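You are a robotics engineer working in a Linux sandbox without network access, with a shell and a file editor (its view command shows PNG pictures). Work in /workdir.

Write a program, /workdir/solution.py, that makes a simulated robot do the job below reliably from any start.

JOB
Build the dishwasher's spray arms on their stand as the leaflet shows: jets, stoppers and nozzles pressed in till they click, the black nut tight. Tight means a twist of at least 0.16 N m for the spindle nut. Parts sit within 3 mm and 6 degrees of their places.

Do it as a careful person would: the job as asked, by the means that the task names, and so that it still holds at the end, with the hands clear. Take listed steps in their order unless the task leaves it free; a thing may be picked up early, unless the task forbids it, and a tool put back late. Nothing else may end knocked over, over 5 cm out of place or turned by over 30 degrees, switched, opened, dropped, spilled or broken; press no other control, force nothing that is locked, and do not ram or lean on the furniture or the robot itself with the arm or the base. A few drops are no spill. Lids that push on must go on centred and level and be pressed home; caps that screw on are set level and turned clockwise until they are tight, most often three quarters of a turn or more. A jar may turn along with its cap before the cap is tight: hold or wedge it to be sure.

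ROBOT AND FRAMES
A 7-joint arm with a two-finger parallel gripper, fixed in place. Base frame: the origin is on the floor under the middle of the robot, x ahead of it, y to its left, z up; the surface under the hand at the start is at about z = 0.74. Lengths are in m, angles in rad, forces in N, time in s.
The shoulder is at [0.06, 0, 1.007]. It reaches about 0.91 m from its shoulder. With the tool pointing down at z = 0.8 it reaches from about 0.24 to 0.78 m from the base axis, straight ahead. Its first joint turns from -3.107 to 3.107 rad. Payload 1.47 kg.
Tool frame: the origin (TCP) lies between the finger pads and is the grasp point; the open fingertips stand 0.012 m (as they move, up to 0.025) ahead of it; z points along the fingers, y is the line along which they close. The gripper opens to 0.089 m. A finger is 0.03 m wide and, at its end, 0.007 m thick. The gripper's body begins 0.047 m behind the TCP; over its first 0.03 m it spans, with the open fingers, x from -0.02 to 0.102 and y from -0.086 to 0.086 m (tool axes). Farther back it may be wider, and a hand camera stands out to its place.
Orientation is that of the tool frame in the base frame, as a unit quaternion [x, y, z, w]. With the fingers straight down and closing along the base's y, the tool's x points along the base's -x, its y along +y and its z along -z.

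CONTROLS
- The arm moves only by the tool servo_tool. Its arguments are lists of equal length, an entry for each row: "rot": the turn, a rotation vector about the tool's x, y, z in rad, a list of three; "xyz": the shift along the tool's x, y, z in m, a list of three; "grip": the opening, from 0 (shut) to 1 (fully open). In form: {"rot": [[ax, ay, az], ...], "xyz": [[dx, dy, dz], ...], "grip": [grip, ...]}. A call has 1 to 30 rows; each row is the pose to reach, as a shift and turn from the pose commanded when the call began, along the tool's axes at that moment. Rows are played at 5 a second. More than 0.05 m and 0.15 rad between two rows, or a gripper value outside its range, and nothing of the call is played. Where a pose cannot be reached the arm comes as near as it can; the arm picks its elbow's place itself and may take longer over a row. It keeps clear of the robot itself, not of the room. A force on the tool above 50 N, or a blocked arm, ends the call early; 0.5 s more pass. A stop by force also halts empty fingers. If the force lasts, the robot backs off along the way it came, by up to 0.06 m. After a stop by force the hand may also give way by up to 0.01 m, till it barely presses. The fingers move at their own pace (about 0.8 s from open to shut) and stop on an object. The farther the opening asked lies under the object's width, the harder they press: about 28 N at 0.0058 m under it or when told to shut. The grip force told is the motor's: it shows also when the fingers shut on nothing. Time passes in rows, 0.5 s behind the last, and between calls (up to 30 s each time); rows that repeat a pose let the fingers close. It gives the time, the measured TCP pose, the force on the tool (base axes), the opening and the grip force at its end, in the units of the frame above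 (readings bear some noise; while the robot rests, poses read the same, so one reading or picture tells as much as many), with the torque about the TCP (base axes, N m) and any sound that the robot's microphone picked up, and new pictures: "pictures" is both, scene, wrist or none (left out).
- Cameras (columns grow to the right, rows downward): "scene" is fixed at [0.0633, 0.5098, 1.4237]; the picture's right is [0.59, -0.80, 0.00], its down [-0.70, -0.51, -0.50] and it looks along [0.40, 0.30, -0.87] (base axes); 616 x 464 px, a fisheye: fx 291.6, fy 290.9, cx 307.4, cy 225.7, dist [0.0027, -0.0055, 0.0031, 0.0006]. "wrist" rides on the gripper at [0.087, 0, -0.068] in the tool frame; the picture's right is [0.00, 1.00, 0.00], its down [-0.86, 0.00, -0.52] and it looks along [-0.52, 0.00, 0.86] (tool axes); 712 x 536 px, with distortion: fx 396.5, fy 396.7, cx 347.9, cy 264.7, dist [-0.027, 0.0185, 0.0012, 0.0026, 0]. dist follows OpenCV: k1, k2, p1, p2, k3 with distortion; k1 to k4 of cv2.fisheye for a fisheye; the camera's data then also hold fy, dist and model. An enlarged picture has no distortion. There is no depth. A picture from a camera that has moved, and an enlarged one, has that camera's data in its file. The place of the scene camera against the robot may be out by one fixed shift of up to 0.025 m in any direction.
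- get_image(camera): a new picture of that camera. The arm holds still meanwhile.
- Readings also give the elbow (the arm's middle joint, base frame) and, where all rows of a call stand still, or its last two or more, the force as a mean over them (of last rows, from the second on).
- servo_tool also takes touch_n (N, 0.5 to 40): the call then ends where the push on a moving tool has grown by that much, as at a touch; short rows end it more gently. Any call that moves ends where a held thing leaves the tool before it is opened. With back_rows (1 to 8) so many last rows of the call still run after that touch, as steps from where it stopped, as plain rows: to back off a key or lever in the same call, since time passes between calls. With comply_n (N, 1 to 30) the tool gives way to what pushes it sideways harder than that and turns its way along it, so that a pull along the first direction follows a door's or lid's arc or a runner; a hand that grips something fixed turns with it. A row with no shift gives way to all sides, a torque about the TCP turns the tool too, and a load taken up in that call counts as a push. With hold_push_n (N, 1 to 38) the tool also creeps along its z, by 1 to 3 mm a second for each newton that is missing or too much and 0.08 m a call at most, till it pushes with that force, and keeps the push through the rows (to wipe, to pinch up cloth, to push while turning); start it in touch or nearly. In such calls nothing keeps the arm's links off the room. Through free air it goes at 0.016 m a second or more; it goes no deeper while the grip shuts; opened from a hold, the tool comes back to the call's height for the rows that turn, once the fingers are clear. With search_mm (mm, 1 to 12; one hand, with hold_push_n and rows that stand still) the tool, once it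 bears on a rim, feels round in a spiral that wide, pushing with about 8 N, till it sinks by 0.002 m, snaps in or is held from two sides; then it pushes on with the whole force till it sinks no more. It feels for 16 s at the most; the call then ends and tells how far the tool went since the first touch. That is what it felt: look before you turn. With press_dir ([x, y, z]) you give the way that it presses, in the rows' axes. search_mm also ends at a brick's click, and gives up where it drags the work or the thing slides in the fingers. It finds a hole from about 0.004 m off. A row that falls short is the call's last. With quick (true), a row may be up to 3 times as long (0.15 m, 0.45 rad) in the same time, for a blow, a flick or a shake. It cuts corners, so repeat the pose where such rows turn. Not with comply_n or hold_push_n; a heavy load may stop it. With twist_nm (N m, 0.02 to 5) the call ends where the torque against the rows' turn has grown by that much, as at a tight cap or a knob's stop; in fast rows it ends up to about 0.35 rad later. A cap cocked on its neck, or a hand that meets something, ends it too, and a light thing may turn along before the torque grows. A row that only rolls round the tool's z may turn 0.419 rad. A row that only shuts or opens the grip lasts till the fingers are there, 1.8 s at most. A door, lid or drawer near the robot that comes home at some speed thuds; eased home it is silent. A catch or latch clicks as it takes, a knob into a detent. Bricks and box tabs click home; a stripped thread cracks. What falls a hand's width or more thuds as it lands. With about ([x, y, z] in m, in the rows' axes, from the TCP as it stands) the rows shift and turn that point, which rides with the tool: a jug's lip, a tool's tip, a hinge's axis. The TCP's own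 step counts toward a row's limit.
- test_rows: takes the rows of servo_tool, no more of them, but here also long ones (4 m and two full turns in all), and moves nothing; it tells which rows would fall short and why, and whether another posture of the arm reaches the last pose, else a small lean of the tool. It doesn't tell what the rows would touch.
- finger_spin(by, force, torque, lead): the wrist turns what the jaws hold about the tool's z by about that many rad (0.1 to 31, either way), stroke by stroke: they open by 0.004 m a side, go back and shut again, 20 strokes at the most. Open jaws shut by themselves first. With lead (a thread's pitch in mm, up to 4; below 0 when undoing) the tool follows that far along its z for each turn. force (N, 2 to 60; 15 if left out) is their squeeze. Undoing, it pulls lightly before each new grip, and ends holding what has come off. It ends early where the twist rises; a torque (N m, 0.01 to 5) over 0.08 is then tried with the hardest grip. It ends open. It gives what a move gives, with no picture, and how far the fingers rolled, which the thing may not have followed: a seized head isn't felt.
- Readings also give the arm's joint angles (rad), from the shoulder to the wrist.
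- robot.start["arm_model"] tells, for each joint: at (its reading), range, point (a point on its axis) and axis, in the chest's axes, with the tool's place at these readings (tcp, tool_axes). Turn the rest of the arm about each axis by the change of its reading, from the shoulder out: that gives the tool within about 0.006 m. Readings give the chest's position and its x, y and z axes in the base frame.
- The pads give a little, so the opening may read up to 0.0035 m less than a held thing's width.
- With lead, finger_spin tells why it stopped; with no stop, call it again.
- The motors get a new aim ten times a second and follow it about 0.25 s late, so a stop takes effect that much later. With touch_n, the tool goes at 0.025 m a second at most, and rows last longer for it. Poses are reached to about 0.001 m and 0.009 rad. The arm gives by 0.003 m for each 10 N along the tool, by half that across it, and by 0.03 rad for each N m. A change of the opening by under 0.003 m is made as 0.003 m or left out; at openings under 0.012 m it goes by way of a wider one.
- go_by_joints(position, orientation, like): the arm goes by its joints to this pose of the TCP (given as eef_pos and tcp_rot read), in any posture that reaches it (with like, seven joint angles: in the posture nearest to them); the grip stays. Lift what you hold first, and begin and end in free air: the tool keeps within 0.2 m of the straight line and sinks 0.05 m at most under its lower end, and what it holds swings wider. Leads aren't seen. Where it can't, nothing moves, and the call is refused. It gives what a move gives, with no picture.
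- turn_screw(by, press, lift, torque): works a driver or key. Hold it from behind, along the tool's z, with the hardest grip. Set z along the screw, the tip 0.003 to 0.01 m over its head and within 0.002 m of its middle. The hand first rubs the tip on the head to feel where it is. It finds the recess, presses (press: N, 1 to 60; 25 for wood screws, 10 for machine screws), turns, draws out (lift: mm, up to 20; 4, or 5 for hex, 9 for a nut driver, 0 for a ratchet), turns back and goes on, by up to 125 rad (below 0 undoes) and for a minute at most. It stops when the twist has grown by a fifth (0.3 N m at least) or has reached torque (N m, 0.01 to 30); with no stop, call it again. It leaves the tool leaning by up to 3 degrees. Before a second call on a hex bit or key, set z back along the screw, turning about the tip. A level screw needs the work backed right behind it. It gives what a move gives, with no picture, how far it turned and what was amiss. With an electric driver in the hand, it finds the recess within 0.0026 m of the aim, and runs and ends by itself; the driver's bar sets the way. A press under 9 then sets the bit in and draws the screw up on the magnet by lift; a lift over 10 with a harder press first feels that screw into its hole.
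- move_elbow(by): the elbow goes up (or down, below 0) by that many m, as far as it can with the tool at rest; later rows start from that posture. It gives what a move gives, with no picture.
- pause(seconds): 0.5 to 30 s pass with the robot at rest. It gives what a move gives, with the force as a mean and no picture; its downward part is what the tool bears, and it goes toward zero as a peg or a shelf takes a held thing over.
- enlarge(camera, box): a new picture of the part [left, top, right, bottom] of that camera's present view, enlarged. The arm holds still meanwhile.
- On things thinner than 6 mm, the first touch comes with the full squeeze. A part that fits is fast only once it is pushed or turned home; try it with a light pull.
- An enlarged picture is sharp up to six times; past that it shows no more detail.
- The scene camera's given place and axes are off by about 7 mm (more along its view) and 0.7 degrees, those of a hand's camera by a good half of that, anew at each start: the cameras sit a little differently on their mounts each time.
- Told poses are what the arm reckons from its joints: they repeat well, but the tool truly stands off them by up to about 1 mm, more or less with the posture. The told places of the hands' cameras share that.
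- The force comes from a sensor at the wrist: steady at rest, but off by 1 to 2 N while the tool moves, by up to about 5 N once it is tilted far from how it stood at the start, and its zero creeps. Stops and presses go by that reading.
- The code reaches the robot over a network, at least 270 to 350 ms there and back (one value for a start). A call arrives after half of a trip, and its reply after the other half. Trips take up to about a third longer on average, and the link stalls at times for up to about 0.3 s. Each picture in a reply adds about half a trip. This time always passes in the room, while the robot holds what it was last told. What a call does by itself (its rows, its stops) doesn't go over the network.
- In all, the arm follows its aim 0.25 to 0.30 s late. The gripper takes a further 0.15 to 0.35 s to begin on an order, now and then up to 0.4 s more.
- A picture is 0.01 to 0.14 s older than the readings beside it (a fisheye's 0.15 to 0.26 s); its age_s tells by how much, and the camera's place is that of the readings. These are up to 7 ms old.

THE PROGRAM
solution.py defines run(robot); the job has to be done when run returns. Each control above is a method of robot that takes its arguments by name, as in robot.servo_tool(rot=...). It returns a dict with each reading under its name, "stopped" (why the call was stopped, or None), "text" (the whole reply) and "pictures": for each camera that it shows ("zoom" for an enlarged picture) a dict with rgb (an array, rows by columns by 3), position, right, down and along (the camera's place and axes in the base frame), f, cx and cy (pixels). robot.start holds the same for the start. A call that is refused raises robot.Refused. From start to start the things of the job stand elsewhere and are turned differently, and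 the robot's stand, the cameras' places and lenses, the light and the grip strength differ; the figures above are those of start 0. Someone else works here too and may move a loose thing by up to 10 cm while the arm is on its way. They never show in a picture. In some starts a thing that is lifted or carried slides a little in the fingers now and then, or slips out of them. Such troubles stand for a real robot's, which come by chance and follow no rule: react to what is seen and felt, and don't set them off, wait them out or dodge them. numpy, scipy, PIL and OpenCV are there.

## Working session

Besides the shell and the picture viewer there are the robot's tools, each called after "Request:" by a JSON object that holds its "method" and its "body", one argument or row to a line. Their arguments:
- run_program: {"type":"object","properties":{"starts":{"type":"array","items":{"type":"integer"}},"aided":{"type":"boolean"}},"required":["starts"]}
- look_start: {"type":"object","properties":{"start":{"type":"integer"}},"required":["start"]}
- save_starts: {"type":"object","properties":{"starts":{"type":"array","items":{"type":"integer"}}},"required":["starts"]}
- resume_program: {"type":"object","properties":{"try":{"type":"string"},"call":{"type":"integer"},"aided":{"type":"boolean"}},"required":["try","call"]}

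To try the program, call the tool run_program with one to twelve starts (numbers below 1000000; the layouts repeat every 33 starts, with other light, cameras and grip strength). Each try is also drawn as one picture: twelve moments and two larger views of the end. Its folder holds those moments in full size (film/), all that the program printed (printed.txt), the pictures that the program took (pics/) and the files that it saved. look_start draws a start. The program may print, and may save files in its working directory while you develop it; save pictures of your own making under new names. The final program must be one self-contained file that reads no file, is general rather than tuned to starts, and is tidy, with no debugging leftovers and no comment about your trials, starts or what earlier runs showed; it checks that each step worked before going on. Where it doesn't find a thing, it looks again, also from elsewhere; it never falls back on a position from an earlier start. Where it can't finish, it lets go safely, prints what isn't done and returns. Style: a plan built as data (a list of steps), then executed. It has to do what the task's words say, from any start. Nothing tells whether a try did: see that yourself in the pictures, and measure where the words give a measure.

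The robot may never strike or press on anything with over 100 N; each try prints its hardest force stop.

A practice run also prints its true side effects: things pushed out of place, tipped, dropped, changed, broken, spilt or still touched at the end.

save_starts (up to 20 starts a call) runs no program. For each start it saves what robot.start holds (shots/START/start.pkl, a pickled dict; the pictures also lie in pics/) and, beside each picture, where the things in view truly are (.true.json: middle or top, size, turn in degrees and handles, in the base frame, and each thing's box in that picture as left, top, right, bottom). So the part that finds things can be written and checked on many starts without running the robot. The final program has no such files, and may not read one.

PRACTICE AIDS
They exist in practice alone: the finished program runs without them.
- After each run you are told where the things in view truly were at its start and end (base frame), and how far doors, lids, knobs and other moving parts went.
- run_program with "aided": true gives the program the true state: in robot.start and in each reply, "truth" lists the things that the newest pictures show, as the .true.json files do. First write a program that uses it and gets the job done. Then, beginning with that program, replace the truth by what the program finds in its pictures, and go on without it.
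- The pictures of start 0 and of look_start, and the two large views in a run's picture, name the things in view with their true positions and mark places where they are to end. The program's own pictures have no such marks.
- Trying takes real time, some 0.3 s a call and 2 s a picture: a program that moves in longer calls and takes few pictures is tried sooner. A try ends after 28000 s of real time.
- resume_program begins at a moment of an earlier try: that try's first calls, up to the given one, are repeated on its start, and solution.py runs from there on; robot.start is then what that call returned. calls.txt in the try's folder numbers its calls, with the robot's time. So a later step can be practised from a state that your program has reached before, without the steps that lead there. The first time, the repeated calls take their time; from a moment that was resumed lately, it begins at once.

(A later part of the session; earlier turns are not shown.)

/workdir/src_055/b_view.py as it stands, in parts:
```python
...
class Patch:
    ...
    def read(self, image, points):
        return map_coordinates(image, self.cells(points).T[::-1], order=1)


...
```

View /workdir/runs/055_start134/film.png

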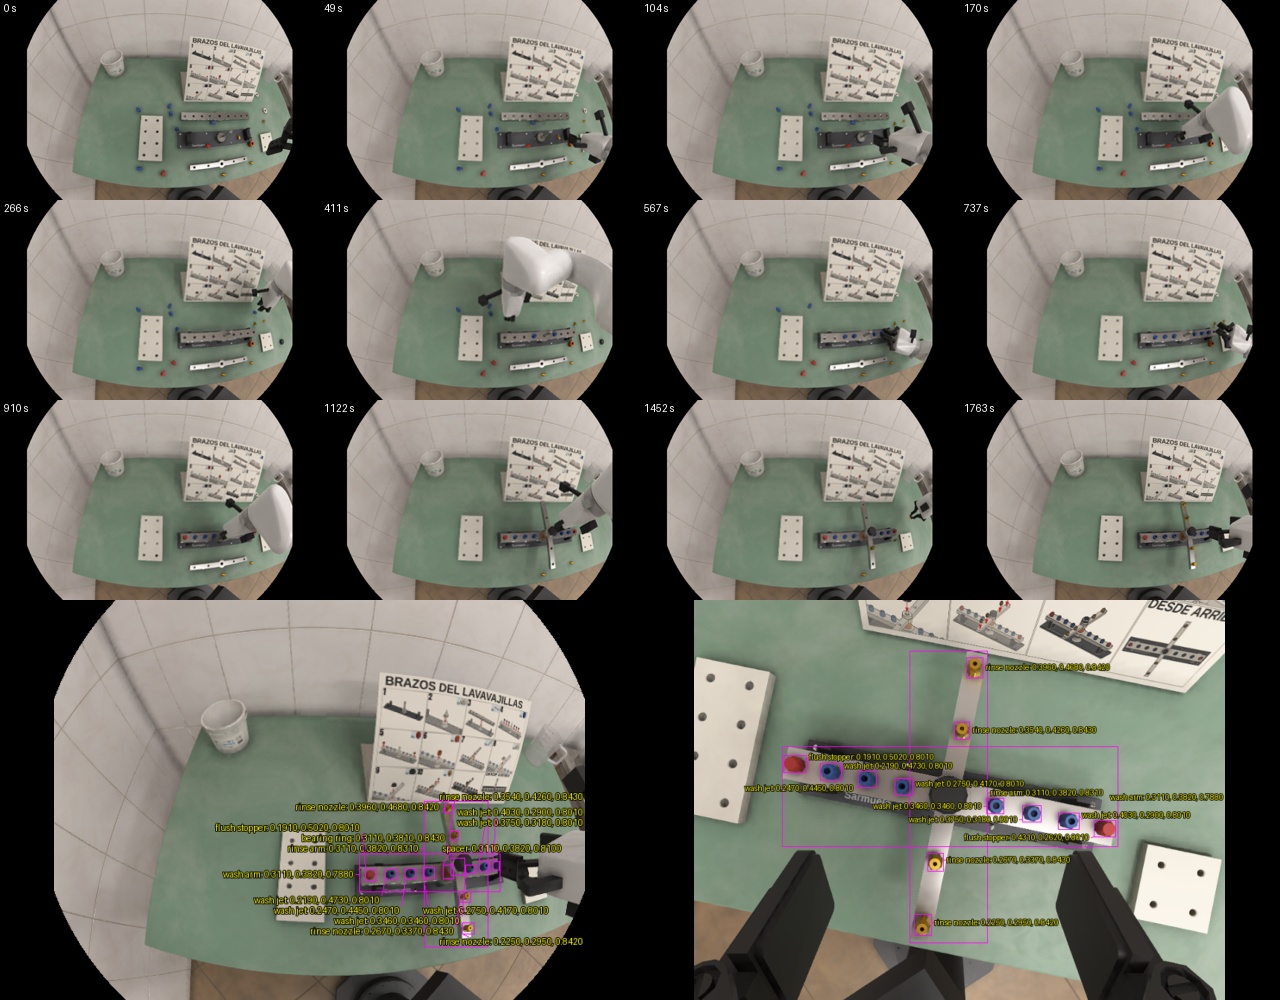

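```bash
cd /workdir/src; cat b_view.py
```

```text
# ---------------------------------------------------------------------------------------------
# Pictures
# ---------------------------------------------------------------------------------------------

CAMERA_PLACE = np.array([0.087, 0.0, -0.068])
CAMERA_AXES = np.array([[0, 1, 0], [-0.8565, 0, -0.5162], [-0.5162, 0, 0.8565]]).T
CAMERA_DOWN = 0.54              # the lean at which the camera looks straight down
NEUTRAL = np.array([0.16, 0.11])
HUES = {"blue": (95, 160, 0.58), "red": (-22, 20, 0.85), "orange": (-60, -22, 0.72),
        "brass": (-105, -60, 0.8)}


@dataclass
class Optics:
    """What is learnt about the hand's camera and the table while the program runs."""
    mount: np.ndarray = field(default_factory=lambda: np.zeros(6))
    table_tint: np.ndarray = field(default_factory=lambda: np.zeros(3))
    table_height: float = TABLE_HEIGHT


class View:
    """A picture of the hand's camera, with the geometry to measure in it."""

    def __init__(self, picture, optics, opening=FULL_OPENING):
        self.picture, self.optics, self.opening, self.rgb = picture, optics, opening, picture["rgb"]
        self.focal = np.array([picture["f"], picture.get("fy", picture["f"])])
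        self.middle = np.array([picture["cx"], picture["cy"]])
        self.dist = np.array(picture.get("dist", np.zeros(5)), float)
        u, _, v = np.linalg.svd(np.array([picture[k] for k in ("right", "down", "along")]).T)
        self.told_axes = u @ v
        self.told_place = np.array(picture["position"], float)

    @property
    def place(self):
        shift = self.told_axes @ self.optics.mount[:3]
        return self.told_place + shift - self.optics.table_height * UP

    @property
    def axes(self):
        return self.told_axes @ turn(self.optics.mount[3:])

    def project(self, points):
        v = (np.asarray(points) - self.place) @ self.axes
        depth = np.maximum(v[..., 2], 1e-3)
        x, y = np.clip(v[..., 0] / depth, -2, 2), np.clip(v[..., 1] / depth, -2, 2)
        k1, k2, p1, p2, k3 = self.dist
        r = x * x + y * y
        gain = 1 + r * (k1 + r * (k2 + r * k3))
        return self.middle + self.focal * np.stack(
            [x * gain + 2 * p1 * x * y + p2 * (r + 2 * x * x),
             y * gain + 2 * p2 * x * y + p1 * (r + 2 * y * y)], -1)

    def cast(self, points, height):
        """Where the rays through these points meet a level plane."""
        place = self.place
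        rays = np.asarray(points) - place
        return place + rays * ((height - place[2]) / rays[..., 2:])

    def pixel_size(self, point):
        return np.linalg.norm(point - self.place) / self.focal[0]

    @property
    def tool(self):
        """The TCP and the tool's axes as the picture was taken."""
        axes = self.told_axes @ CAMERA_AXES.T
        return self.told_place - axes @ CAMERA_PLACE - self.optics.table_height * UP, axes

    def fingers(self):
        """The two fingers, as convex shapes."""
        tcp, axes = self.tool
        across = self.opening / 2 + np.array([-0.005, 0.02])
        return [tcp + grid([-0.021, 0.021], side * across, [-0.05, fingertip(self.opening) + 0.002]) @ axes.T
                for side in (-1, 1)]


def tint(rgb):
    """Red and blue against green, and the brightness, as logarithms."""
    log = np.log(rgb.astype(np.float32) + 8)
    return np.stack([log[..., 0] - log[..., 1], log[..., 2] - log[..., 1], log[..., 1]], -1)


def table_tint(views):
    """The commonest greenish colour in the pictures."""
    pixels = np.concatenate([tint(cv2.blur(v.rgb, (5, 5))[::5, ::5]).reshape(-1, 3) for v in views])
    pixels = pixels[pixels[:, 2] > 4]
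    bins = span(-0.45, 0.05, 0.0125)
    counts = cv2.GaussianBlur(np.histogram2d(pixels[:, 0], pixels[:, 1], (bins, bins))[0], (0, 0), 1)
    i, j = np.unravel_index(np.argmax(counts * np.clip(-bins[1:, None], 0, 0.12)), counts.shape)
    near = np.linalg.norm(pixels[:, :2] - [bins[i], bins[j]], axis=1) < 0.05
    return np.median(pixels[near], axis=0) if near.any() else np.zeros(3)


class Patch:
    """A square of a level plane, to be laid over pictures."""

    def __init__(self, centre, half, cell):
        self.centre, self.cell, self.half = np.array(centre, float), cell, int(half / cell)
        steps = np.arange(-self.half, self.half + 1) * cell
        x, y = np.meshgrid(steps, steps)
        self.points = self.centre + np.stack([x, y, 0 * x], -1)

    def cells(self, points):
        return (np.asarray(points)[..., :2] - self.centre[:2]) / self.cell + self.half

    def blank(self):
        return np.zeros(self.points.shape[:2], np.uint8)

    def fill(self, image, points, value=255):
        hull = cv2.convexHull(np.round(16 * self.cells(points)).astype(np.int32))
        return cv2.fillConvexPoly(image, hull, value, cv2.LINE_8, 4)

    def read(self, image, points):
        return map_coordinates(image, self.cells(points).T[::-1], order=1)


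class Overlay(Patch):
    """A patch as one view shows it, with its colours told against the table's."""

    def __init__(self, view, centre, half, cell):
        super().__init__(centre, half, cell)
        self.view, self.pixels = view, view.project(self.points).astype(np.float32)
        blur = max(0.8, 0.5 * cell / view.pixel_size(at_height(view.place, 0)))
        rgb = cv2.remap(cv2.GaussianBlur(view.rgb, (0, 0), blur), self.pixels, None, cv2.INTER_LINEAR)
        self.tints = tint(rgb) - view.optics.table_tint.astype(np.float32)

    def shown(self, hidden=()):
        """The cells in the picture that neither a finger nor one of these convex shapes covers."""
        view = self.view
        mask = cv2.remap(np.ones(view.rgb.shape[:2], np.uint8), self.pixels, None, cv2.INTER_NEAREST)
        for shape in [*view.fingers(), *hidden]:
            below = np.minimum(shape, [np.inf, np.inf, view.place[2] - 0.005])
            self.fill(mask, view.cast(below, self.centre[2]), 0)
        return mask > 0


def ramp(x, low, high):
    return np.clip((x - low) / (high - low), 0, 1).astype(np.float32)


def not_table(tints):
    greyer = ramp(tints[..., :2] @ NEUTRAL / (NEUTRAL @ NEUTRAL), 0.48, 0.72)
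    return np.maximum.reduce([greyer, ramp(np.abs(tints[..., 1]), 0.12, 0.25), ramp(tints[..., 2], 0.34, 0.42)])


def likeness(tints, colour):
    """How far each cell has the named colour, from 0 to 1."""
    a, b = tints[..., 0] - NEUTRAL[0], tints[..., 1] - NEUTRAL[1]
    strength = np.hypot(a, b)
    if colour in HUES:
        low, high, full = HUES[colour]
        hue = np.degrees(np.arctan2(b, a))
        return ramp(strength, 0.3 * full, 0.55 * full) * (hue > low) * (hue < high)
    light = ramp(tints[..., 2], -0.15, -0.02)
    return not_table(tints) * ramp(strength, 0.16, 0.11) * (light if colour == "white" else 1 - light)


def sample(image, pixels):
    flat = pixels.reshape(-1, 1, 2).astype(np.float32)
    rows = np.resize(flat, (-(-len(flat) // 1024), 1024, 2))
    values = cv2.remap(image, rows, None, cv2.INTER_LINEAR, borderMode=cv2.BORDER_REPLICATE)
    return values.reshape(-1, *image.shape[2:])[:len(flat)].reshape(*pixels.shape[:-1], -1)


def outline_pixels(view, points, tangents):
    """Where the points of an outline show, and the outline's normals there."""
    pixels = view.project(points)
    along = view.project(points + 1e-4 * tangents) - pixels
    normals = along[..., ::-1] * [1, -1]
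    return pixels, normals / np.linalg.norm(normals, axis=-1, keepdims=True)


def nearest_edges(image, pixels, normals, reach):
    """The strongest edge across each point of an outline, and how sure it is."""
    steps = np.linspace(-reach, reach, 41)
    profile = sample(image, pixels[:, None] + steps[:, None] * normals[:, None])
    slope = np.linalg.norm(np.gradient(profile, steps, axis=1), axis=2)
    peak = np.argmax(slope * np.exp(-0.5 * (steps / reach) ** 2), axis=1)
    top = slope[np.arange(len(peak)), peak]
    weight = np.clip(slope - 0.6 * top[:, None], 0, None) + 1e-9
    weight *= np.abs(steps - steps[peak, None]) < 2.5
    shift = weight @ steps / weight.sum(1)
    return pixels + shift[:, None] * normals, top / (top + 2.0) * (np.abs(steps[peak]) < reach)


def fit_outline(views, outline, spread, reaches, noise=0.6):
    """Fits outline(x) -> (points, tangents) to the pictures' edges; x is 0 give or take spread.

    Returns x and the share of the outline that lies on an edge.
    """
    images = [cv2.GaussianBlur(v.rgb.astype(np.float32), (0, 0), 0.8) for v in views]
    spread = np.asarray(spread, float)
    x = np.zeros(len(spread))
    for reach in reaches:
        edges = []
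        for view, image in zip(views, images):
            pixels, normals = outline_pixels(view, *outline(x))
            edges.append((normals, *nearest_edges(image, pixels, normals, reach)))

        def misfit(y):
            points = outline(y)[0]
            return np.concatenate([((view.project(points) - found) * normals).sum(1) / noise
                                   for view, (normals, found, _) in zip(views, edges)])

        sure = np.concatenate([e[2] for e in edges])
        soft = max(1.0, reach / noise / 6)
        for _ in range(3):
            weight = sure / np.sqrt(1 + (misfit(x) / soft) ** 2)
            x = least_squares(lambda y: np.r_[weight * misfit(y), y / spread], x,
                              x_scale=spread, max_nfev=4).x
    return x, np.mean((np.abs(misfit(x)) < 2) & (sure > 0.3))


class Edges:
    """The directions of a picture's edges, at the coarseness of `cell` about a point."""

    def __init__(self, view, point, cell):
        self.view, self.scale = view, min(1.0, view.pixel_size(point) / cell)
        image = cv2.resize(view.rgb, None, fx=self.scale, fy=self.scale, interpolation=cv2.INTER_AREA)
        image = cv2.GaussianBlur(image.astype(np.float32), (0, 0), 1.0)
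        gx, gy = cv2.Sobel(image, cv2.CV_32F, 1, 0), cv2.Sobel(image, cv2.CV_32F, 0, 1)
        xx, yy, xy = (gx * gx).sum(2), (gy * gy).sum(2), (gx * gy).sum(2)
        self.field = np.dstack([xx - yy, 2 * xy]) / (xx + yy + 30.0 ** 2)[..., None]

    def scores(self, outlines, tangents):
        """How well each of some like outlines runs along edges, from -1 to 1."""
        normals = outline_pixels(self.view, outlines.mean(0), tangents)[1]
        doubled = np.c_[normals[:, 0] ** 2 - normals[:, 1] ** 2, 2 * normals.prod(1)]
        pixels = (self.view.project(outlines) + 0.5) * self.scale - 0.5
        return (sample(self.field, pixels) * doubled).sum(2).mean(1)


def rings(axis, radii, count):
    """Points on one or more circles round an axis."""
    return np.multiply.outer(radii, circle(axis, count)).reshape(-1, 3)


def best_rim(view, centres, axes, radii, cell=0.0002):
    """Where circles of these radii run best along edges: the score, their centre and their axis."""
    edges, best = Edges(view, centres.mean(0), cell), (-1.0, None, None)
    for axis in axes:
        spokes = rings(axis, radii, 32)
        scores = edges.scores(centres[:, None] + spokes, np.cross(axis, spokes))
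        if scores.max() > best[0]:
            best = (scores.max(), centres[np.argmax(scores)], axis)
    return best


def fit_rim(views, centre, axis, radii, shifts, tilts=()):
    """Fits circles that may shift and tilt together by about the given vectors."""
    shifts, tilts = np.reshape(shifts, (-1, 3)), np.reshape(tilts, (-1, 3))
    spokes = rings(axis, radii, 72)
    tangents = np.cross(axis, spokes)

    def pose(x):
        return centre + x[:len(shifts)] @ shifts, turn(x[len(shifts):] @ tilts)

    def outline(x):
        middle, tilt = pose(x)
        return middle + spokes @ tilt.T, tangents @ tilt.T

    reach = max(2.5, 0.0005 / views[-1].pixel_size(centre))
    x, share = fit_outline(views, outline, np.ones(len(shifts) + len(tilts)),
                           (reach, max(2.5, reach / 2), 2.5))
    middle, tilt = pose(x)
    return middle, tilt @ axis, share


def finger_outline():
    """Straight edges of the fully open fingers as the camera sees them, and their outward sides."""
    rows = []
    for s in (1, -1):
        rows += [((0.01569, s * 0.05243, z), (0, 0, 1), (0, s, 0)) for z in span(-0.0025, 0.0075, 0.0015)]
        rows += [((0.01569, s * y, 0.01031), (0, 1, 0), (0, 0, 1)) for y in span(0.0486, 0.0514, 0.0007)]
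        rows += [((x, s * 0.04517, 0.01118), (1, 0, 0), (0, -s, 0)) for x in span(-0.009, 0.009, 0.002)]
        rows += [((-0.01504, s * 0.04517, z), (0, 0, 1), (0, -s, 0)) for z in span(-0.012, 0.006, 0.0017)]
    return [np.array(column, float) for column in zip(*rows)]


def find_mount(views):
    """How the camera sits off its told place, from where the open fingers show in the pictures."""
    image = np.median([v.rgb[..., 1] for v in views], axis=0).astype(np.float32)
    optics = Optics(table_height=0.0)
    told = dict(zip(("right", "down", "along"), CAMERA_AXES.T), position=CAMERA_PLACE)
    view = View({**views[0].picture, **told}, optics)
    points, tangents, outward = finger_outline()
    spread = np.array([0.004, 0.004, 0.005, 0.006, 0.006, 0.006])

    def shown(mount):
        optics.mount = mount
        pixels, normals = outline_pixels(view, points, tangents)
        sides = np.sign(((view.project(points + 1e-3 * outward) - pixels) * normals).sum(1))
        return pixels, normals * sides[:, None]

    found, normals = shown(np.zeros(6))
    log = cv2.GaussianBlur(np.log(image + 5), (0, 0), 1.5)
    shifts = grid(np.arange(-40, 41), np.arange(-40, 41))[:, None]
    for pixels, out in zip(np.split(found, 2), np.split(normals, 2)):
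        contrast = sample(log, pixels + shifts + 2 * out) - sample(log, pixels + shifts - 2 * out)
        pixels += shifts[np.argmax(contrast.sum((1, 2)))]
    mount = least_squares(lambda m: np.r_[(shown(m)[0] - found).ravel(), m / spread],
                          np.zeros(6), x_scale=spread).x
    image = cv2.GaussianBlur(image, (0, 0), 0.7)
    for reach in (5, 3):
        pixels, normals = shown(mount)
        steps = span(-reach, reach, 0.25)
        slope = np.gradient(sample(image, pixels[:, None] + steps[:, None] * normals[:, None])[..., 0], axis=1)
        weight = np.clip(slope - 0.4 * slope.max(1, keepdims=True), 0, None) + 1e-9
        found = pixels + normals * (weight @ steps / weight.sum(1))[:, None]
        mount = least_squares(
            lambda m: np.r_[((shown(m)[0] - found) * normals).sum(1) / 0.15, m / spread],
            mount, x_scale=spread, loss="soft_l1").x
    return mount


def square_mount(optics, sightings):
    """Turns the camera's mount about the fingertips till some (view, place) agree.  Returns that place."""
    mount, places = optics.mount, np.array([place for _, place in sightings])
    pixels = [view.project(place) for view, place in sightings]
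    pivot = CAMERA_AXES.T @ ([0.0, 0.0, 0.008] - CAMERA_PLACE)

    def misfit(x):
        tilt = np.array([x[0], x[1], 0.0])
        optics.mount = mount + np.r_[np.cross(pivot, tilt), tilt]
        place = places.mean(0) + [x[2], x[3], 0.0]
        errors = [(view.project(place) - pixel) * view.pixel_size(place) for (view, _), pixel in zip(sightings, pixels)]
        return np.r_[np.ravel(errors) / 0.0003, x[:2] / 0.005]

    x = least_squares(misfit, np.zeros(4), x_scale=0.003).x
    misfit(x)
    return places.mean(0) + [x[2], x[3], 0.0]
```

```bash
cd /workdir/dev; cat mk.py; cat ../src/[a-h]_*.py > /tmp/all.py; python3 - <<'EOF'
import ast,re,collections
src=open('/tmp/all.py').read(); t=ast.parse(src)
names=collections.Counter()
for n in ast.walk(t):
    if isinstance(n,ast.Name) and isinstance(n.ctx,ast.Load): names[n.id]+=1
    if isinstance(n,ast.Attribute) and isinstance(n.ctx,ast.Load): names[n.attr]+=1
for n in ast.walk(t):
    if isinstance(n,(ast.FunctionDef,ast.ClassDef)) and not names[n.name] and not n.name.startswith('__'): print('unused def',n.name)
    if isinstance(n,(ast.Import,ast.ImportFrom)):
        for a in n.names:
            if not names[(a.asname or a.name).split('.')[0]]: print('unused import',a.name)
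    if isinstance(n,ast.Attribute) and isinstance(n.ctx,ast.Store) and not names[n.attr]: print('unused attr',n.attr)
    if isinstance(n,ast.FunctionDef):
        st={m.id for m in ast.walk(n) if isinstance(m,ast.Name) and isinstance(m.ctx,ast.Store)}|{a.arg for a in n.args.args}
        ld={m.id for m in ast.walk(n) if isinstance(m,ast.Name) and isinstance(m.ctx,ast.Load)}
        if st-ld-{'_','self'}: print('unused local',n.name,st-ld-{'_','self'})
for n in t.body:
    if isinstance(n,ast.Assign):
        for m in ast.walk(n):
            if isinstance(m,ast.Name) and isinstance(m.ctx,ast.Store) and not names[m.id]: print('unused const',m.id)
for i,l in enumerate(src.splitlines()):
    if len(l)>120 or l!=l.rstrip(): print('line',i+1,len(l))
print(len(src.splitlines()))
EOF
```

```text
import glob,sys
def source(upto='z'): return ''.join(open(f).read() for f in sorted(glob.glob('/workdir/src/[a-z]_*.py')) if f.split('/')[-1][0]<=upto)
if __name__=='__main__':
    s=source()
    for f in sys.argv[1:]: s+='\n\n'+open(f).read()
    open('/workdir/solution.py','w').write(s); compile(s,'solution.py','exec'); print(len(s.splitlines()),'lines')
unused def run
2277
```

Request:
{"method": "run_program", "body": {
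  "starts": [141,142,143,144,145,146,147,148,149,150,151,152]
}}

```text
start 141: the program ran to its end; ended at 1547 s after 786 calls; force stops 0; side effects: none; picture: runs/056_start141/film.png
truly, at the start (base frame, m): bearing ring middle [0.784, 0.03, 0.744], turned 107.0 degrees; wash arm middle [0.525, 0.375, 0.749], turned 135.0 degrees; spacer middle [0.843, 0.149, 0.753], turned -140.0 degrees; rinse arm middle [0.342, 0.215, 0.748], turned 124.0 degrees; bearing ring middle [0.486, 0.099, 0.744], turned -101.0 degrees; wash jet middle [0.243, 0.448, 0.748], turned 45.0 degrees; wash jet middle [0.194, 0.261, 0.748], turned -134.0 degrees; wash jet middle [0.301, 0.506, 0.748], turned 158.0 degrees; wash jet middle [0.225, 0.221, 0.748], turned 177.0 degrees; wash jet middle [0.416, 0.409, 0.748], turned -116.0 degrees; flush stopper middle [0.22, 0.381, 0.748], turned -101.0 degrees; flush stopper middle [0.354, 0.319, 0.756], turned 180.0 degrees; rinse nozzle middle [0.476, 0.239, 0.755], turned 136.0 degrees; rinse nozzle middle [0.653, 0.122, 0.747], turned -147.0 degrees; rinse nozzle middle [0.605, 0.13, 0.747], turned 110.0 degrees; rinse nozzle middle [0.629, 0.191, 0.747], turned 39.0 degrees
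truly, at the end (base frame, m): bearing ring middle [0.417, 0.276, 0.843], turned 143.0 degrees; wash arm middle [0.417, 0.276, 0.788], turned -45.0 degrees; spacer middle [0.417, 0.276, 0.81], turned -113.0 degrees; rinse arm middle [0.417, 0.276, 0.831], turned 45.0 degrees; wash jet middle [0.509, 0.184, 0.801], turned -104.0 degrees; wash jet middle [0.353, 0.339, 0.801], turned 162.0 degrees; wash jet middle [0.481, 0.212, 0.801], turned -100.0 degrees; wash jet middle [0.452, 0.24, 0.801], turned -95.0 degrees; wash jet middle [0.382, 0.311, 0.801], turned 92.0 degrees; wash jet middle [0.325, 0.368, 0.801], turned -178.0 degrees; flush stopper middle [0.297, 0.396, 0.801], turned -174.0 degrees; flush stopper middle [0.537, 0.155, 0.801], turned -103.0 degrees; rinse nozzle middle [0.374, 0.232, 0.842], turned 163.0 degrees; rinse nozzle middle [0.503, 0.362, 0.842], turned 136.0 degrees; rinse nozzle middle [0.331, 0.189, 0.843], turned 129.0 degrees; rinse nozzle middle [0.461, 0.32, 0.842], turned 136.0 degrees
The spray arms are built.

start 142: the program ran to its end; ended at 1931 s after 960 calls; force stops 0; side effects: none; picture: runs/056_start142/film.png
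truly, at the start (base frame, m): bearing ring middle [0.703, -0.153, 0.744], turned -133.0 degrees; wash arm middle [0.554, 0.313, 0.749], turned -46.0 degrees; spacer middle [0.766, 0.007, 0.753], turned -151.0 degrees; rinse arm middle [0.415, 0.126, 0.748], turned -50.0 degrees; bearing ring middle [0.835, 0.008, 0.744], turned -45.0 degrees; wash jet middle [0.302, 0.446, 0.758], turned 62.0 degrees; wash jet middle [0.5, 0.194, 0.756], turned 172.0 degrees; wash jet middle [0.44, 0.519, 0.748], turned -109.0 degrees; wash jet middle [0.418, 0.567, 0.748], turned -121.0 degrees; wash jet middle [0.258, 0.589, 0.748], turned 66.0 degrees; wash jet middle [0.412, 0.305, 0.756], turned -57.0 degrees; flush stopper middle [0.138, 0.352, 0.748], turned -23.0 degrees; flush stopper middle [0.386, 0.204, 0.749], turned 23.0 degrees; rinse nozzle middle [0.769, 0.095, 0.747], turned 58.0 degrees; rinse nozzle middle [0.842, 0.124, 0.747], turned 160.0 degrees; rinse nozzle middle [0.451, -0.018, 0.747], turned 86.0 degrees
truly, at the end (base frame, m): wash arm middle [0.452, 0.24, 0.788], turned 135.0 degrees; spacer middle [0.453, 0.24, 0.81], turned -119.0 degrees; rinse arm middle [0.452, 0.24, 0.831], turned -135.0 degrees; bearing ring middle [0.452, 0.24, 0.843], turned -15.0 degrees; wash jet middle [0.516, 0.177, 0.801], turned -127.0 degrees; wash jet middle [0.488, 0.205, 0.801], turned -87.0 degrees; wash jet middle [0.36, 0.332, 0.801], turned 156.0 degrees; wash jet middle [0.389, 0.304, 0.801], turned 90.0 degrees; wash jet middle [0.544, 0.148, 0.801], turned -98.0 degrees; wash jet middle [0.417, 0.275, 0.801], turned 99.0 degrees; flush stopper middle [0.332, 0.36, 0.801], turned 168.0 degrees; flush stopper middle [0.572, 0.12, 0.801], turned 74.0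 degrees; rinse nozzle middle [0.496, 0.284, 0.843], turned 164.0 degrees; rinse nozzle middle [0.539, 0.326, 0.842], turned 124.0 degrees; rinse nozzle middle [0.366, 0.154, 0.842], turned 128.0 degrees; rinse nozzle middle [0.408, 0.196, 0.842], turned 132.0 degrees
press a jet into the wash arm at -0.130 m: the fingers missed the jet
put the rinse arm on the spindle: the part slipped out of the fingers
The spray arms are built.

start 143: the program ran to its end; ended at 1713 s after 878 calls; force stops 0; side effects: none; picture: runs/056_start143/film.png
truly, at the start (base frame, m): bearing ring middle [0.599, 0.021, 0.744], turned -152.0 degrees; wash arm middle [0.565, 0.475, 0.749], turned 117.0 degrees; spacer middle [0.8, 0.244, 0.753], turned 34.0 degrees; rinse arm middle [0.398, 0.281, 0.748], turned -50.0 degrees; bearing ring middle [0.818, 0.173, 0.744], turned -50.0 degrees; wash jet middle [0.265, 0.399, 0.749], turned 34.0 degrees; wash jet middle [0.147, 0.503, 0.748], turned -62.0 degrees; wash jet middle [0.283, 0.437, 0.748], turned 137.0 degrees; wash jet middle [0.145, 0.558, 0.748], turned 156.0 degrees; wash jet middle [0.195, 0.624, 0.748], turned 35.0 degrees; flush stopper middle [0.225, 0.44, 0.748], turned -170.0 degrees; flush stopper middle [0.489, 0.268, 0.748], turned -47.0 degrees; rinse nozzle middle [0.468, 0.126, 0.747], turned -94.0 degrees; rinse nozzle middle [0.721, 0.276, 0.747], turned 72.0 degrees; rinse nozzle middle [0.862, 0.213, 0.747], turned 94.0 degrees; rinse nozzle middle [0.59, 0.338, 0.747], turned -160.0 degrees
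truly, at the end (base frame, m): wash arm middle [0.487, 0.346, 0.788], turned -45.0 degrees; rinse arm middle [0.488, 0.346, 0.831], turned -136.0 degrees; wash jet middle [0.523, 0.311, 0.801], turned -160.0 degrees; wash jet middle [0.424, 0.41, 0.801], turned -169.0 degrees; wash jet middle [0.452, 0.382, 0.801], turned -112.0 degrees; wash jet middle [0.396, 0.438, 0.801], turned -59.0 degrees; wash jet middle [0.551, 0.283, 0.801], turned -126.0 degrees; wash jet middle [0.579, 0.254, 0.801], turned -164.0 degrees; flush stopper middle [0.608, 0.226, 0.801], turned -125.0 degrees; flush stopper middle [0.367, 0.466, 0.801], turned -90.0 degrees; rinse nozzle middle [0.532, 0.389, 0.842], turned 142.0 degrees; rinse nozzle middle [0.4, 0.262, 0.842], turned 121.0 degrees; rinse nozzle middle [0.575, 0.431, 0.842], turned 108.0 degrees; rinse nozzle middle [0.443, 0.303, 0.843], turned -53.0 degrees; spindle nut middle [0.488, 0.347, 0.859], turned -140.0 degrees; jet board middle [0.283, 0.566, 0.747], turned -45.0 degrees
press a jet into the wash arm at +0.090 m: the fingers missed the jet
press a stopper into the wash arm at -0.170 m: the part slipped out of the fingers
The spray arms are built.

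start 144: the program ran to its end; ended at 1596 s after 828 calls; force stops 0; side effects: none; picture: runs/056_start144/film.png
truly, at the start (base frame, m): bearing ring middle [0.805, -0.071, 0.744], turned -30.0 degrees; wash arm middle [0.569, 0.286, 0.749], turned -44.0 degrees; spacer middle [0.819, 0.167, 0.753], turned 55.0 degrees; rinse arm middle [0.379, 0.14, 0.748], turned -51.0 degrees; bearing ring middle [0.652, 0.295, 0.744], turned -36.0 degrees; wash jet middle [0.224, 0.262, 0.748], turned 149.0 degrees; wash jet middle [0.355, 0.076, 0.749], turned -16.0 degrees; wash jet middle [0.453, 0.119, 0.749], turned 81.0 degrees; wash jet middle [0.421, 0.321, 0.756], turned 178.0 degrees; wash jet middle [0.245, 0.184, 0.748], turned -147.0 degrees; wash jet middle [0.606, 0.369, 0.748], turned -87.0 degrees; flush stopper middle [0.29, 0.308, 0.748], turned -5.0 degrees; flush stopper middle [0.49, 0.457, 0.748], turned 106.0 degrees; rinse nozzle middle [0.575, 0.181, 0.747], turned -47.0 degrees; rinse nozzle middle [0.556, -0.051, 0.747], turned 55.0 degrees; rinse nozzle middle [0.738, 0.243, 0.747], turned 77.0 degrees
truly, at the end (base frame, m): bearing ring middle [0.487, 0.205, 0.843], turned 4.0 degrees; wash arm middle [0.488, 0.205, 0.788], turned 135.0 degrees; spacer middle [0.488, 0.205, 0.81], turned 72.0 degrees; rinse arm middle [0.488, 0.205, 0.831], turned -135.0 degrees; wash jet middle [0.552, 0.141, 0.801], turned -132.0 degrees; wash jet middle [0.523, 0.17, 0.801], turned -103.0 degrees; wash jet middle [0.452, 0.24, 0.801], turned -107.0 degrees; wash jet middle [0.395, 0.296, 0.801], turned 92.0 degrees; wash jet middle [0.424, 0.268, 0.801], turned 96.0 degrees; wash jet middle [0.58, 0.113, 0.801], turned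 -156.0 degrees; flush stopper middle [0.367, 0.325, 0.801], turned 91.0 degrees; flush stopper middle [0.608, 0.085, 0.801], turned -135.0 degrees; rinse nozzle middle [0.573, 0.292, 0.842], turned 136.0 degrees; rinse nozzle middle [0.444, 0.161, 0.842], turned 165.0 degrees; rinse nozzle middle [0.531, 0.249, 0.842], turned 135.0 degrees; rinse nozzle middle [0.402, 0.118, 0.843], turned -13.0 degrees
The spray arms are built.

start 145: the program ran to its end; ended at 1680 s after 859 calls; force stops 0; side effects: none; picture: runs/056_start145/film.png
truly, at the start (base frame, m): bearing ring middle [0.615, 0.159, 0.744], turned -63.0 degrees; wash arm middle [0.463, 0.392, 0.749], turned -44.0 degrees; spacer middle [0.535, -0.071, 0.753], turned 15.0 degrees; rinse arm middle [0.311, 0.242, 0.748], turned 126.0 degrees; bearing ring middle [0.508, 0.143, 0.744], turned 16.0 degrees; wash jet middle [0.443, 0.674, 0.748], turned -141.0 degrees; wash jet middle [0.36, 0.413, 0.748], turned 111.0 degrees; flush stopper middle [0.338, 0.589, 0.748], turned 158.0 degrees; rinse nozzle middle [0.729, 0.2, 0.747], turned 57.0 degrees; rinse nozzle middle [0.419, 0.273, 0.755], turned 50.0 degrees; rinse nozzle middle [0.682, 0.035, 0.747], turned 132.0 degrees; rinse nozzle middle [0.436, 0.126, 0.747], turned 83.0 degrees; spindle nut middle [0.676, 0.182, 0.75], turned 45.0 degrees; leaflet middle [0.638, 0.476, 0.873], turned -33.0 degrees; jet board middle [0.177, 0.53, 0.747], turned -45.0 degrees
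truly, at the end (base frame, m): bearing ring middle [0.382, 0.311, 0.843], turned -37.0 degrees; wash arm middle [0.382, 0.311, 0.788], turned 135.0 degrees; spacer middle [0.382, 0.311, 0.81], turned 67.0 degrees; rinse arm middle [0.382, 0.311, 0.831], turned 44.0 degrees; wash jet middle [0.417, 0.276, 0.801], turned -91.0 degrees; wash jet middle [0.446, 0.247, 0.801], turned -123.0 degrees; wash jet middle [0.474, 0.219, 0.801], turned -98.0 degrees; wash jet middle [0.346, 0.346, 0.801], turned 179.0 degrees; wash jet middle [0.318, 0.374, 0.801], turned -176.0 degrees; wash jet middle [0.289, 0.402, 0.801], turned 162.0 degrees; flush stopper middle [0.502, 0.191, 0.801], turned -114.0 degrees; flush stopper middle [0.261, 0.431, 0.801], turned -169.0 degrees; rinse nozzle middle [0.47, 0.396, 0.842], turned -13.0 degrees; rinse nozzle middle [0.426, 0.354, 0.842], turned -15.0 degrees; rinse nozzle middle [0.294, 0.227, 0.843], turned 134.0 degrees; rinse nozzle middle [0.337, 0.268, 0.842], turned 133.0 degrees
press a stopper into the wash arm at +0.170 m: the part slipped out of the fingers
press a stopper into the wash arm at +0.170 m: the part slipped out of the fingers
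The spray arms are built.

start 146: the program ran to its end; ended at 1830 s after 989 calls; force stops 0; side effects: wa nozzle1 on the floor; picture: runs/056_start146/film.png
truly, at the start (base frame, m): bearing ring middle [0.464, 0.026, 0.744], turned -150.0 degrees; wash arm middle [0.498, 0.357, 0.749], turned -46.0 degrees; spacer middle [0.62, 0.135, 0.753], turned -118.0 degrees; rinse arm middle [0.247, 0.255, 0.748], turned 135.0 degrees; bearing ring middle [0.398, 0.214, 0.744], turned 73.0 degrees; wash jet middle [0.079, 0.494, 0.748], turned 130.0 degrees; wash jet middle [0.429, 0.31, 0.756], turned 123.0 degrees; wash jet middle [0.322, 0.569, 0.748], turned -64.0 degrees; wash jet middle [0.132, 0.585, 0.748], turned 68.0 degrees; wash jet middle [0.102, 0.368, 0.748], turned -10.0 degrees; wash jet middle [0.081, 0.429, 0.748], turned -160.0 degrees; flush stopper middle [0.199, 0.366, 0.748], turned 126.0 degrees; flush stopper middle [0.327, 0.245, 0.748], turned -125.0 degrees; rinse nozzle middle [0.443, 0.127, 0.747], turned -25.0 degrees; rinse nozzle middle [0.441, 0.245, 0.755], turned -169.0 degrees; rinse nozzle middle [0.563, 0.168, 0.755], turned -123.0 degrees
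truly, at the end (base frame, m): bearing ring middle [0.417, 0.276, 0.844], turned -116.0 degrees; wash arm middle [0.417, 0.276, 0.788], turned 135.0 degrees; spacer middle [0.417, 0.276, 0.81], turned -95.0 degrees; rinse arm middle [0.417, 0.276, 0.831], turned 45.0 degrees; wash jet middle [0.354, 0.34, 0.801], turned 173.0 degrees; wash jet middle [0.326, 0.368, 0.801], turned 170.0 degrees; wash jet middle [0.509, 0.183, 0.801], turned -109.0 degrees; wash jet middle [0.481, 0.212, 0.801], turned -101.0 degrees; wash jet middle [0.382, 0.311, 0.801], turned -95.0 degrees; wash jet middle [0.453, 0.24, 0.801], turned -94.0 degrees; flush stopper middle [0.298, 0.396, 0.801], turned -175.0 degrees; flush stopper middle [0.537, 0.155, 0.801], turned -118.0 degrees; rinse nozzle middle [0.374, 0.232, 0.842], turned 136.0 degrees; rinse nozzle middle [0.331, 0.189, 0.841], turned 170.0 degrees; rinse nozzle middle [0.461, 0.32, 0.844], turned 135.0 degrees; spindle nut middle [0.417, 0.276, 0.859], turned -161.0 degrees
press a nozzle into the rinse arm at +0.062 m: the fingers missed the nozzle
press a nozzle into the rinse arm at +0.122 m: no nozzle is to be seen
press a nozzle into the rinse arm at +0.122 m: no nozzle is to be seen
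press a nozzle into the rinse arm at +0.122 m: no nozzle is to be seen
press a nozzle into the rinse arm at +0.122 m: no nozzle is to be seen
press a nozzle into the rinse arm at +0.122 m: no nozzle is to be seen
Not done: press a nozzle into the rinse arm at +0.122 m; leave the rinse arm crosswise

start 147: the program ran to its end; ended at 1434 s after 744 calls; force stops 0; side effects: none; picture: runs/056_start147/film.png
truly, at the start (base frame, m): bearing ring middle [0.556, -0.355, 0.744], turned -63.0 degrees; wash arm middle [0.611, 0.053, 0.749], turned 105.0 degrees; spacer middle [0.524, -0.165, 0.753], turned -180.0 degrees; rinse arm middle [0.375, -0.049, 0.748], turned -114.0 degrees; bearing ring middle [0.629, -0.197, 0.744], turned -28.0 degrees; wash jet middle [0.586, 0.271, 0.749], turned 177.0 degrees; wash jet middle [0.673, 0.363, 0.749], turned 127.0 degrees; wash jet middle [0.353, 0.211, 0.748], turned -96.0 degrees; wash jet middle [0.477, 0.455, 0.748], turned -100.0 degrees; wash jet middle [0.413, 0.17, 0.748], turned -143.0 degrees; wash jet middle [0.41, 0.211, 0.748], turned -177.0 degrees; flush stopper middle [0.419, 0.119, 0.748], turned -46.0 degrees; flush stopper middle [0.635, 0.413, 0.748], turned 162.0 degrees; rinse nozzle middle [0.411, -0.346, 0.747], turned 3.0 degrees; rinse nozzle middle [0.504, 0.09, 0.755], turned 50.0 degrees; rinse nozzle middle [0.454, -0.369, 0.747], turned -158.0 degrees
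truly, at the end (base frame, m): bearing ring middle [0.49, 0.05, 0.843], turned -21.0 degrees; wash arm middle [0.49, 0.05, 0.788], turned 90.0 degrees; spacer middle [0.49, 0.05, 0.81], turned -153.0 degrees; rinse arm middle [0.49, 0.05, 0.831], turned -179.0 degrees; wash jet middle [0.49, -0.04, 0.801], turned -19.0 degrees; wash jet middle [0.49, -0.08, 0.801], turned -139.0 degrees; wash jet middle [0.489, 0.14, 0.801], turned 147.0 degrees; wash jet middle [0.489, 0.18, 0.801], turned 155.0 degrees; wash jet middle [0.49, 0.0, 0.801], turned -40.0 degrees; wash jet middle [0.49, 0.1, 0.801], turned 140.0 degrees; flush stopper middle [0.489, 0.22, 0.801], turned 158.0 degrees; flush stopper middle [0.49, -0.12, 0.801], turned -124.0 degrees; rinse nozzle middle [0.552, 0.051, 0.842], turned -88.0 degrees; rinse nozzle middle [0.428, 0.049, 0.843], turned -60.0 degrees; rinse nozzle middle [0.368, 0.048, 0.842], turned 90.0 degrees; rinse nozzle middle [0.612, 0.052, 0.842], turned -49.0 degrees
The spray arms are built.

start 148: the program ran to its end; ended at 2178 s after 1209 calls; force stops 0; side effects: wa nozzle0 on the floor; picture: runs/056_start148/film.png
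truly, at the start (base frame, m): bearing ring middle [0.75, -0.268, 0.744], turned -71.0 degrees; wash arm middle [0.665, -0.058, 0.749], turned -96.0 degrees; rinse arm middle [0.427, -0.173, 0.748], turned -88.0 degrees; bearing ring middle [0.65, -0.344, 0.744], turned 143.0 degrees; wash jet middle [0.545, 0.35, 0.748], turned 90.0 degrees; wash jet middle [0.399, 0.321, 0.749], turned 161.0 degrees; wash jet middle [0.49, -0.014, 0.748], turned 77.0 degrees; wash jet middle [0.733, 0.106, 0.748], turned 86.0 degrees; wash jet middle [0.548, -0.025, 0.756], turned 2.0 degrees; wash jet middle [0.413, 0.052, 0.748], turned -61.0 degrees; flush stopper middle [0.627, 0.313, 0.748], turned 117.0 degrees; flush stopper middle [0.583, 0.127, 0.748], turned -170.0 degrees; rinse nozzle middle [0.376, -0.446, 0.747], turned 128.0 degrees; rinse nozzle middle [0.732, -0.453, 0.747], turned -99.0 degrees; rinse nozzle middle [0.362, -0.338, 0.747], turned 56.0 degrees; rinse nozzle middle [0.54, -0.27, 0.755], turned -37.0 degrees
truly, at the end (base frame, m): wash arm middle [0.54, -0.1, 0.788], turned 90.0 degrees; spacer middle [0.54, -0.1, 0.81], turned -177.0 degrees; rinse arm middle [0.54, -0.1, 0.831], turned 180.0 degrees; bearing ring middle [0.54, -0.1, 0.844], turned 151.0 degrees; wash jet middle [0.54, 0.03, 0.801], turned 129.0 degrees; wash jet middle [0.54, -0.19, 0.801], turned -160.0 degrees; wash jet middle [0.54, -0.23, 0.801], turned -143.0 degrees; wash jet middle [0.54, -0.01, 0.801], turned 135.0 degrees; wash jet middle [0.54, -0.15, 0.801], turned -162.0 degrees; wash jet middle [0.54, -0.05, 0.801], turned -140.0 degrees; flush stopper middle [0.54, 0.07, 0.801], turned 144.0 degrees; flush stopper middle [0.54, -0.27, 0.801], turned -67.0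 degrees; rinse nozzle middle [0.153, -0.31, 0.007], turned -67.0 degrees; rinse nozzle middle [0.418, -0.1, 0.842], turned 122.0 degrees; rinse nozzle middle [0.478, -0.1, 0.842], turned 94.0 degrees; rinse nozzle middle [0.602, -0.101, 0.843], turned -12.0 degrees
clear the stand: the part slipped out of the fingers
put the bearing ring on the spindle: the fingers missed the bearing ring
press a stopper into the wash arm at +0.170 m: the part slipped out of the fingers
press a nozzle into the rinse arm at +0.062 m: the part slipped out of the fingers
press a nozzle into the rinse arm at +0.122 m: no nozzle is to be seen
press a nozzle into the rinse arm at +0.122 m: no nozzle is to be seen
press a nozzle into the rinse arm at +0.122 m: no nozzle is to be seen
press a nozzle into the rinse arm at +0.122 m: no nozzle is to be seen
press a nozzle into the rinse arm at +0.122 m: no nozzle is to be seen
Not done: press a nozzle into the rinse arm at +0.122 m; leave the rinse arm crosswise

start 149: the program ran to its end; ended at 1527 s after 777 calls; force stops 0; side effects: none; picture: runs/056_start149/film.png
truly, at the start (base frame, m): bearing ring middle [0.535, 0.367, 0.744], turned 34.0 degrees; wash arm middle [0.404, 0.398, 0.749], turned -45.0 degrees; spacer middle [0.708, 0.031, 0.753], turned 10.0 degrees; rinse arm middle [0.278, 0.241, 0.748], turned -43.0 degrees; bearing ring middle [0.753, 0.168, 0.744], turned 49.0 degrees; wash jet middle [0.303, 0.292, 0.748], turned -49.0 degrees; wash jet middle [0.0, 0.478, 0.749], turned 69.0 degrees; wash jet middle [0.05, 0.46, 0.748], turned 10.0 degrees; wash jet middle [0.206, 0.386, 0.748], turned 112.0 degrees; wash jet middle [0.197, 0.753, 0.748], turned -160.0 degrees; wash jet middle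 [0.102, 0.424, 0.748], turned -163.0 degrees; flush stopper middle [0.006, 0.57, 0.748], turned -21.0 degrees; flush stopper middle [0.146, 0.491, 0.748], turned -32.0 degrees; rinse nozzle middle [0.368, 0.23, 0.747], turned -90.0 degrees; rinse nozzle middle [0.594, 0.224, 0.747], turned -100.0 degrees; rinse nozzle middle [0.259, 0.187, 0.747], turned -167.0 degrees
truly, at the end (base frame, m): wash arm middle [0.346, 0.346, 0.788], turned -45.0 degrees; rinse arm middle [0.346, 0.346, 0.831], turned -135.0 degrees; bearing ring middle [0.346, 0.346, 0.843], turned 87.0 degrees; wash jet middle [0.311, 0.382, 0.801], turned -175.0 degrees; wash jet middle [0.254, 0.438, 0.801], turned -163.0 degrees; wash jet middle [0.41, 0.283, 0.801], turned -90.0 degrees; wash jet middle [0.382, 0.311, 0.801], turned -89.0 degrees; wash jet middle [0.439, 0.255, 0.801], turned -127.0 degrees; wash jet middle [0.282, 0.41, 0.801], turned -169.0 degrees; flush stopper middle [0.226, 0.466, 0.801], turned -158.0 degrees; flush stopper middle [0.467, 0.226, 0.801], turned -70.0 degrees; rinse nozzle middle [0.303, 0.302, 0.843], turned 135.0 degrees; rinse nozzle middle [0.432, 0.433, 0.842], turned -47.0 degrees; rinse nozzle middle [0.39, 0.39, 0.842], turned 164.0 degrees; rinse nozzle middle [0.26, 0.259, 0.842], turned 166.0 degrees; spindle nut middle [0.346, 0.346, 0.859], turned -153.0 degrees
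put the spacer on the spindle: the spacer isn't where it was
The spray arms are built.

start 150: the program ran to its end; ended at 1618 s after 797 calls; force stops 0; side effects: none; picture: runs/056_start150/film.png
truly, at the start (base frame, m): bearing ring middle [0.642, -0.059, 0.744], turned -77.0 degrees; wash arm middle [0.486, 0.304, 0.749], turned 135.0 degrees; spacer middle [0.729, 0.161, 0.753], turned -104.0 degrees; rinse arm middle [0.337, 0.204, 0.748], turned 128.0 degrees; bearing ring middle [0.454, 0.028, 0.744], turned 130.0 degrees; wash jet middle [0.373, 0.616, 0.749], turned 144.0 degrees; wash jet middle [0.473, 0.511, 0.748], turned -140.0 degrees; flush stopper middle [0.242, 0.379, 0.748], turned -136.0 degrees; rinse nozzle middle [0.52, 0.427, 0.747], turned -159.0 degrees; rinse nozzle middle [0.542, 0.367, 0.747], turned 144.0 degrees; rinse nozzle middle [0.739, 0.108, 0.747], turned -147.0 degrees; rinse nozzle middle [0.69, 0.187, 0.747], turned 59.0 degrees; spindle nut middle [0.771, 0.263, 0.75], turned -154.0 degrees; nozzle board middle [0.555, 0.06, 0.747], turned -45.0 degrees
truly, at the end (base frame, m): bearing ring middle [0.381, 0.311, 0.843], turned -27.0 degrees; wash arm middle [0.381, 0.311, 0.788], turned -45.0 degrees; spacer middle [0.381, 0.311, 0.81], turned -74.0 degrees; rinse arm middle [0.381, 0.311, 0.831], turned 46.0 degrees; wash jet middle [0.445, 0.247, 0.801], turned -42.0 degrees; wash jet middle [0.346, 0.346, 0.801], turned -153.0 degrees; wash jet middle [0.318, 0.375, 0.801], turned -177.0 degrees; wash jet middle [0.473, 0.219, 0.801], turned -100.0 degrees; wash jet middle [0.289, 0.403, 0.801], turned -169.0 degrees; wash jet middle [0.417, 0.276, 0.801], turned -90.0 degrees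; flush stopper middle [0.261, 0.431, 0.801], turned -163.0 degrees; flush stopper middle [0.502, 0.191, 0.801], turned 13.0 degrees; rinse nozzle middle [0.466, 0.399, 0.842], turned 105.0 degrees; rinse nozzle middle [0.339, 0.266, 0.842], turned 136.0 degrees; rinse nozzle middle [0.297, 0.223, 0.842], turned -44.0 degrees; rinse nozzle middle [0.424, 0.356, 0.842], turned -42.0 degrees
The spray arms are built.

start 151: the program ran to its end; ended at 1691 s after 828 calls; force stops 0; side effects: none; picture: runs/056_start151/film.png
truly, at the start (base frame, m): bearing ring middle [0.735, 0.131, 0.744], turned -57.0 degrees; wash arm middle [0.534, 0.322, 0.749], turned -44.0 degrees; spacer middle [0.573, -0.099, 0.753], turned -7.0 degrees; rinse arm middle [0.293, 0.201, 0.748], turned -49.0 degrees; bearing ring middle [0.472, 0.092, 0.744], turned 60.0 degrees; wash jet middle [0.353, 0.456, 0.748], turned 150.0 degrees; wash jet middle [0.364, 0.41, 0.748], turned 52.0 degrees; wash jet middle [0.364, 0.228, 0.748], turned -127.0 degrees; wash jet middle [0.487, 0.28, 0.748], turned -45.0 degrees; wash jet middle [0.239, 0.337, 0.748], turned -163.0 degrees; wash jet middle [0.268, 0.356, 0.749], turned -149.0 degrees; flush stopper middle [0.251, 0.298, 0.749], turned -15.0 degrees; flush stopper middle [0.548, 0.422, 0.748], turned -163.0 degrees; rinse nozzle middle [0.494, 0.22, 0.755], turned -91.0 degrees; rinse nozzle middle [0.504, 0.06, 0.747], turned 38.0 degrees; rinse nozzle middle [0.407, 0.261, 0.755], turned 170.0 degrees
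truly, at the end (base frame, m): bearing ring middle [0.452, 0.24, 0.843], turned -39.0 degrees; wash arm middle [0.452, 0.24, 0.788], turned 135.0 degrees; spacer middle [0.452, 0.24, 0.81], turned 45.0 degrees; rinse arm middle [0.452, 0.24, 0.831], turned -136.0 degrees; wash jet middle [0.544, 0.148, 0.801], turned -118.0 degrees; wash jet middle [0.389, 0.304, 0.801], turned -55.0 degrees; wash jet middle [0.417, 0.276, 0.801], turned 84.0 degrees; wash jet middle [0.488, 0.205, 0.801], turned -135.0 degrees; wash jet middle [0.36, 0.332, 0.801], turned 97.0 degrees; wash jet middle [0.516, 0.177, 0.801], turned 62.0 degrees; flush stopper middle [0.332, 0.36, 0.801], turned -33.0 degrees; flush stopper middle [0.572, 0.12, 0.801], turned -160.0 degrees; rinse nozzle middle [0.365, 0.156, 0.843], turned 165.0 degrees; rinse nozzle middle [0.497, 0.283, 0.843], turned 125.0 degrees; rinse nozzle middle [0.408, 0.197, 0.843], turned 168.0 degrees; rinse nozzle middle [0.54, 0.325, 0.842], turned 137.0 degrees
put the spacer on the spindle: the part slipped out of the fingers
The spray arms are built.

start 152: the program ran to its end; ended at 19 s after 15 calls; force stops 0; side effects: none; picture: runs/056_start152/film.png
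truly, at the start (base frame, m): bearing ring middle [0.737, 0.302, 0.744], turned -86.0 degrees; wash arm middle [0.413, 0.421, 0.749], turned 127.0 degrees; spacer middle [0.475, -0.005, 0.753], turned -138.0 degrees; rinse arm middle [0.267, 0.228, 0.748], turned -26.0 degrees; bearing ring middle [0.598, 0.194, 0.744], turned -97.0 degrees; wash jet middle [0.276, 0.709, 0.749], turned 8.0 degrees; wash jet middle [0.122, 0.408, 0.749], turned -146.0 degrees; wash jet middle [0.11, 0.718, 0.748], turned 35.0 degrees; wash jet middle [0.062, 0.617, 0.748], turned -85.0 degrees; wash jet middle [0.035, 0.434, 0.748], turned -67.0 degrees; wash jet middle [0.295, 0.32, 0.748], turned -73.0 degrees; flush stopper middle [-0.001, 0.503, 0.748], turned -8.0 degrees; flush stopper middle [0.164, 0.384, 0.748], turned -87.0 degrees; rinse nozzle middle [0.81, 0.244, 0.747], turned -35.0 degrees; rinse nozzle middle [0.488, 0.234, 0.755], turned -143.0 degrees; spindle nut middle [0.614, 0.296, 0.75], turned -51.0 degrees
truly, at the end (base frame, m): bearing ring middle [0.737, 0.302, 0.744], turned -86.0 degrees; wash arm middle [0.413, 0.421, 0.749], turned 127.0 degrees; spacer middle [0.475, -0.005, 0.753], turned -138.0 degrees; rinse arm middle [0.267, 0.228, 0.748], turned -26.0 degrees; bearing ring middle [0.598, 0.194, 0.744], turned -97.0 degrees; wash jet middle [0.276, 0.709, 0.749], turned 8.0 degrees; wash jet middle [0.122, 0.408, 0.749], turned -146.0 degrees; wash jet middle [0.11, 0.718, 0.748], turned 35.0 degrees; wash jet middle [0.062, 0.617, 0.748], turned -85.0 degrees; wash jet middle [0.035, 0.434, 0.748], turned -67.0 degrees; wash jet middle [0.295, 0.32, 0.748], turned -73.0 degrees; flush stopper middle [-0.001, 0.503, 0.748], turned -8.0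 degrees; flush stopper middle [0.164, 0.384, 0.748], turned -87.0 degrees; rinse nozzle middle [0.81, 0.244, 0.747], turned -35.0 degrees; spindle nut middle [0.614, 0.296, 0.75], turned -51.0 degrees; jet board middle [0.141, 0.566, 0.747], turned -45.0 degrees
find the stand and the parts: there is no way to a point of view
find the stand and the parts: there is no way to a point of view
find the stand and the parts: there is no way to a point of view
find the stand and the parts: there is no way to a point of view
find the stand and the parts: there is no way to a point of view
Not done: find the stand and the parts; clear the stand; put the bearing ring on the spindle; clear the stand; put the wash arm on the spindle; press a jet into the wash arm at -0.050 m; press a jet into the wash arm at +0.050 m; press a jet into the wash arm at -0.090 m; press a jet into the wash arm at +0.090 m; press a jet into the wash arm at -0.130 m; press a jet into the wash arm at +0.130 m; press a stopper into the wash arm at -0.170 m; press a stopper into the wash arm at +0.170 m; put the spacer on the spindle; clear the stand; put the rinse arm on the spindle; put the bearing ring on the spindle; put the spindle nut on the spindle; tighten the nut; press a nozzle into the rinse arm at -0.062 m; press a nozzle into the rinse arm at +0.062 m; press a nozzle into the rinse arm at -0.122 m; press a nozzle into the rinse arm at +0.122 m; leave the rinse arm crosswise
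```

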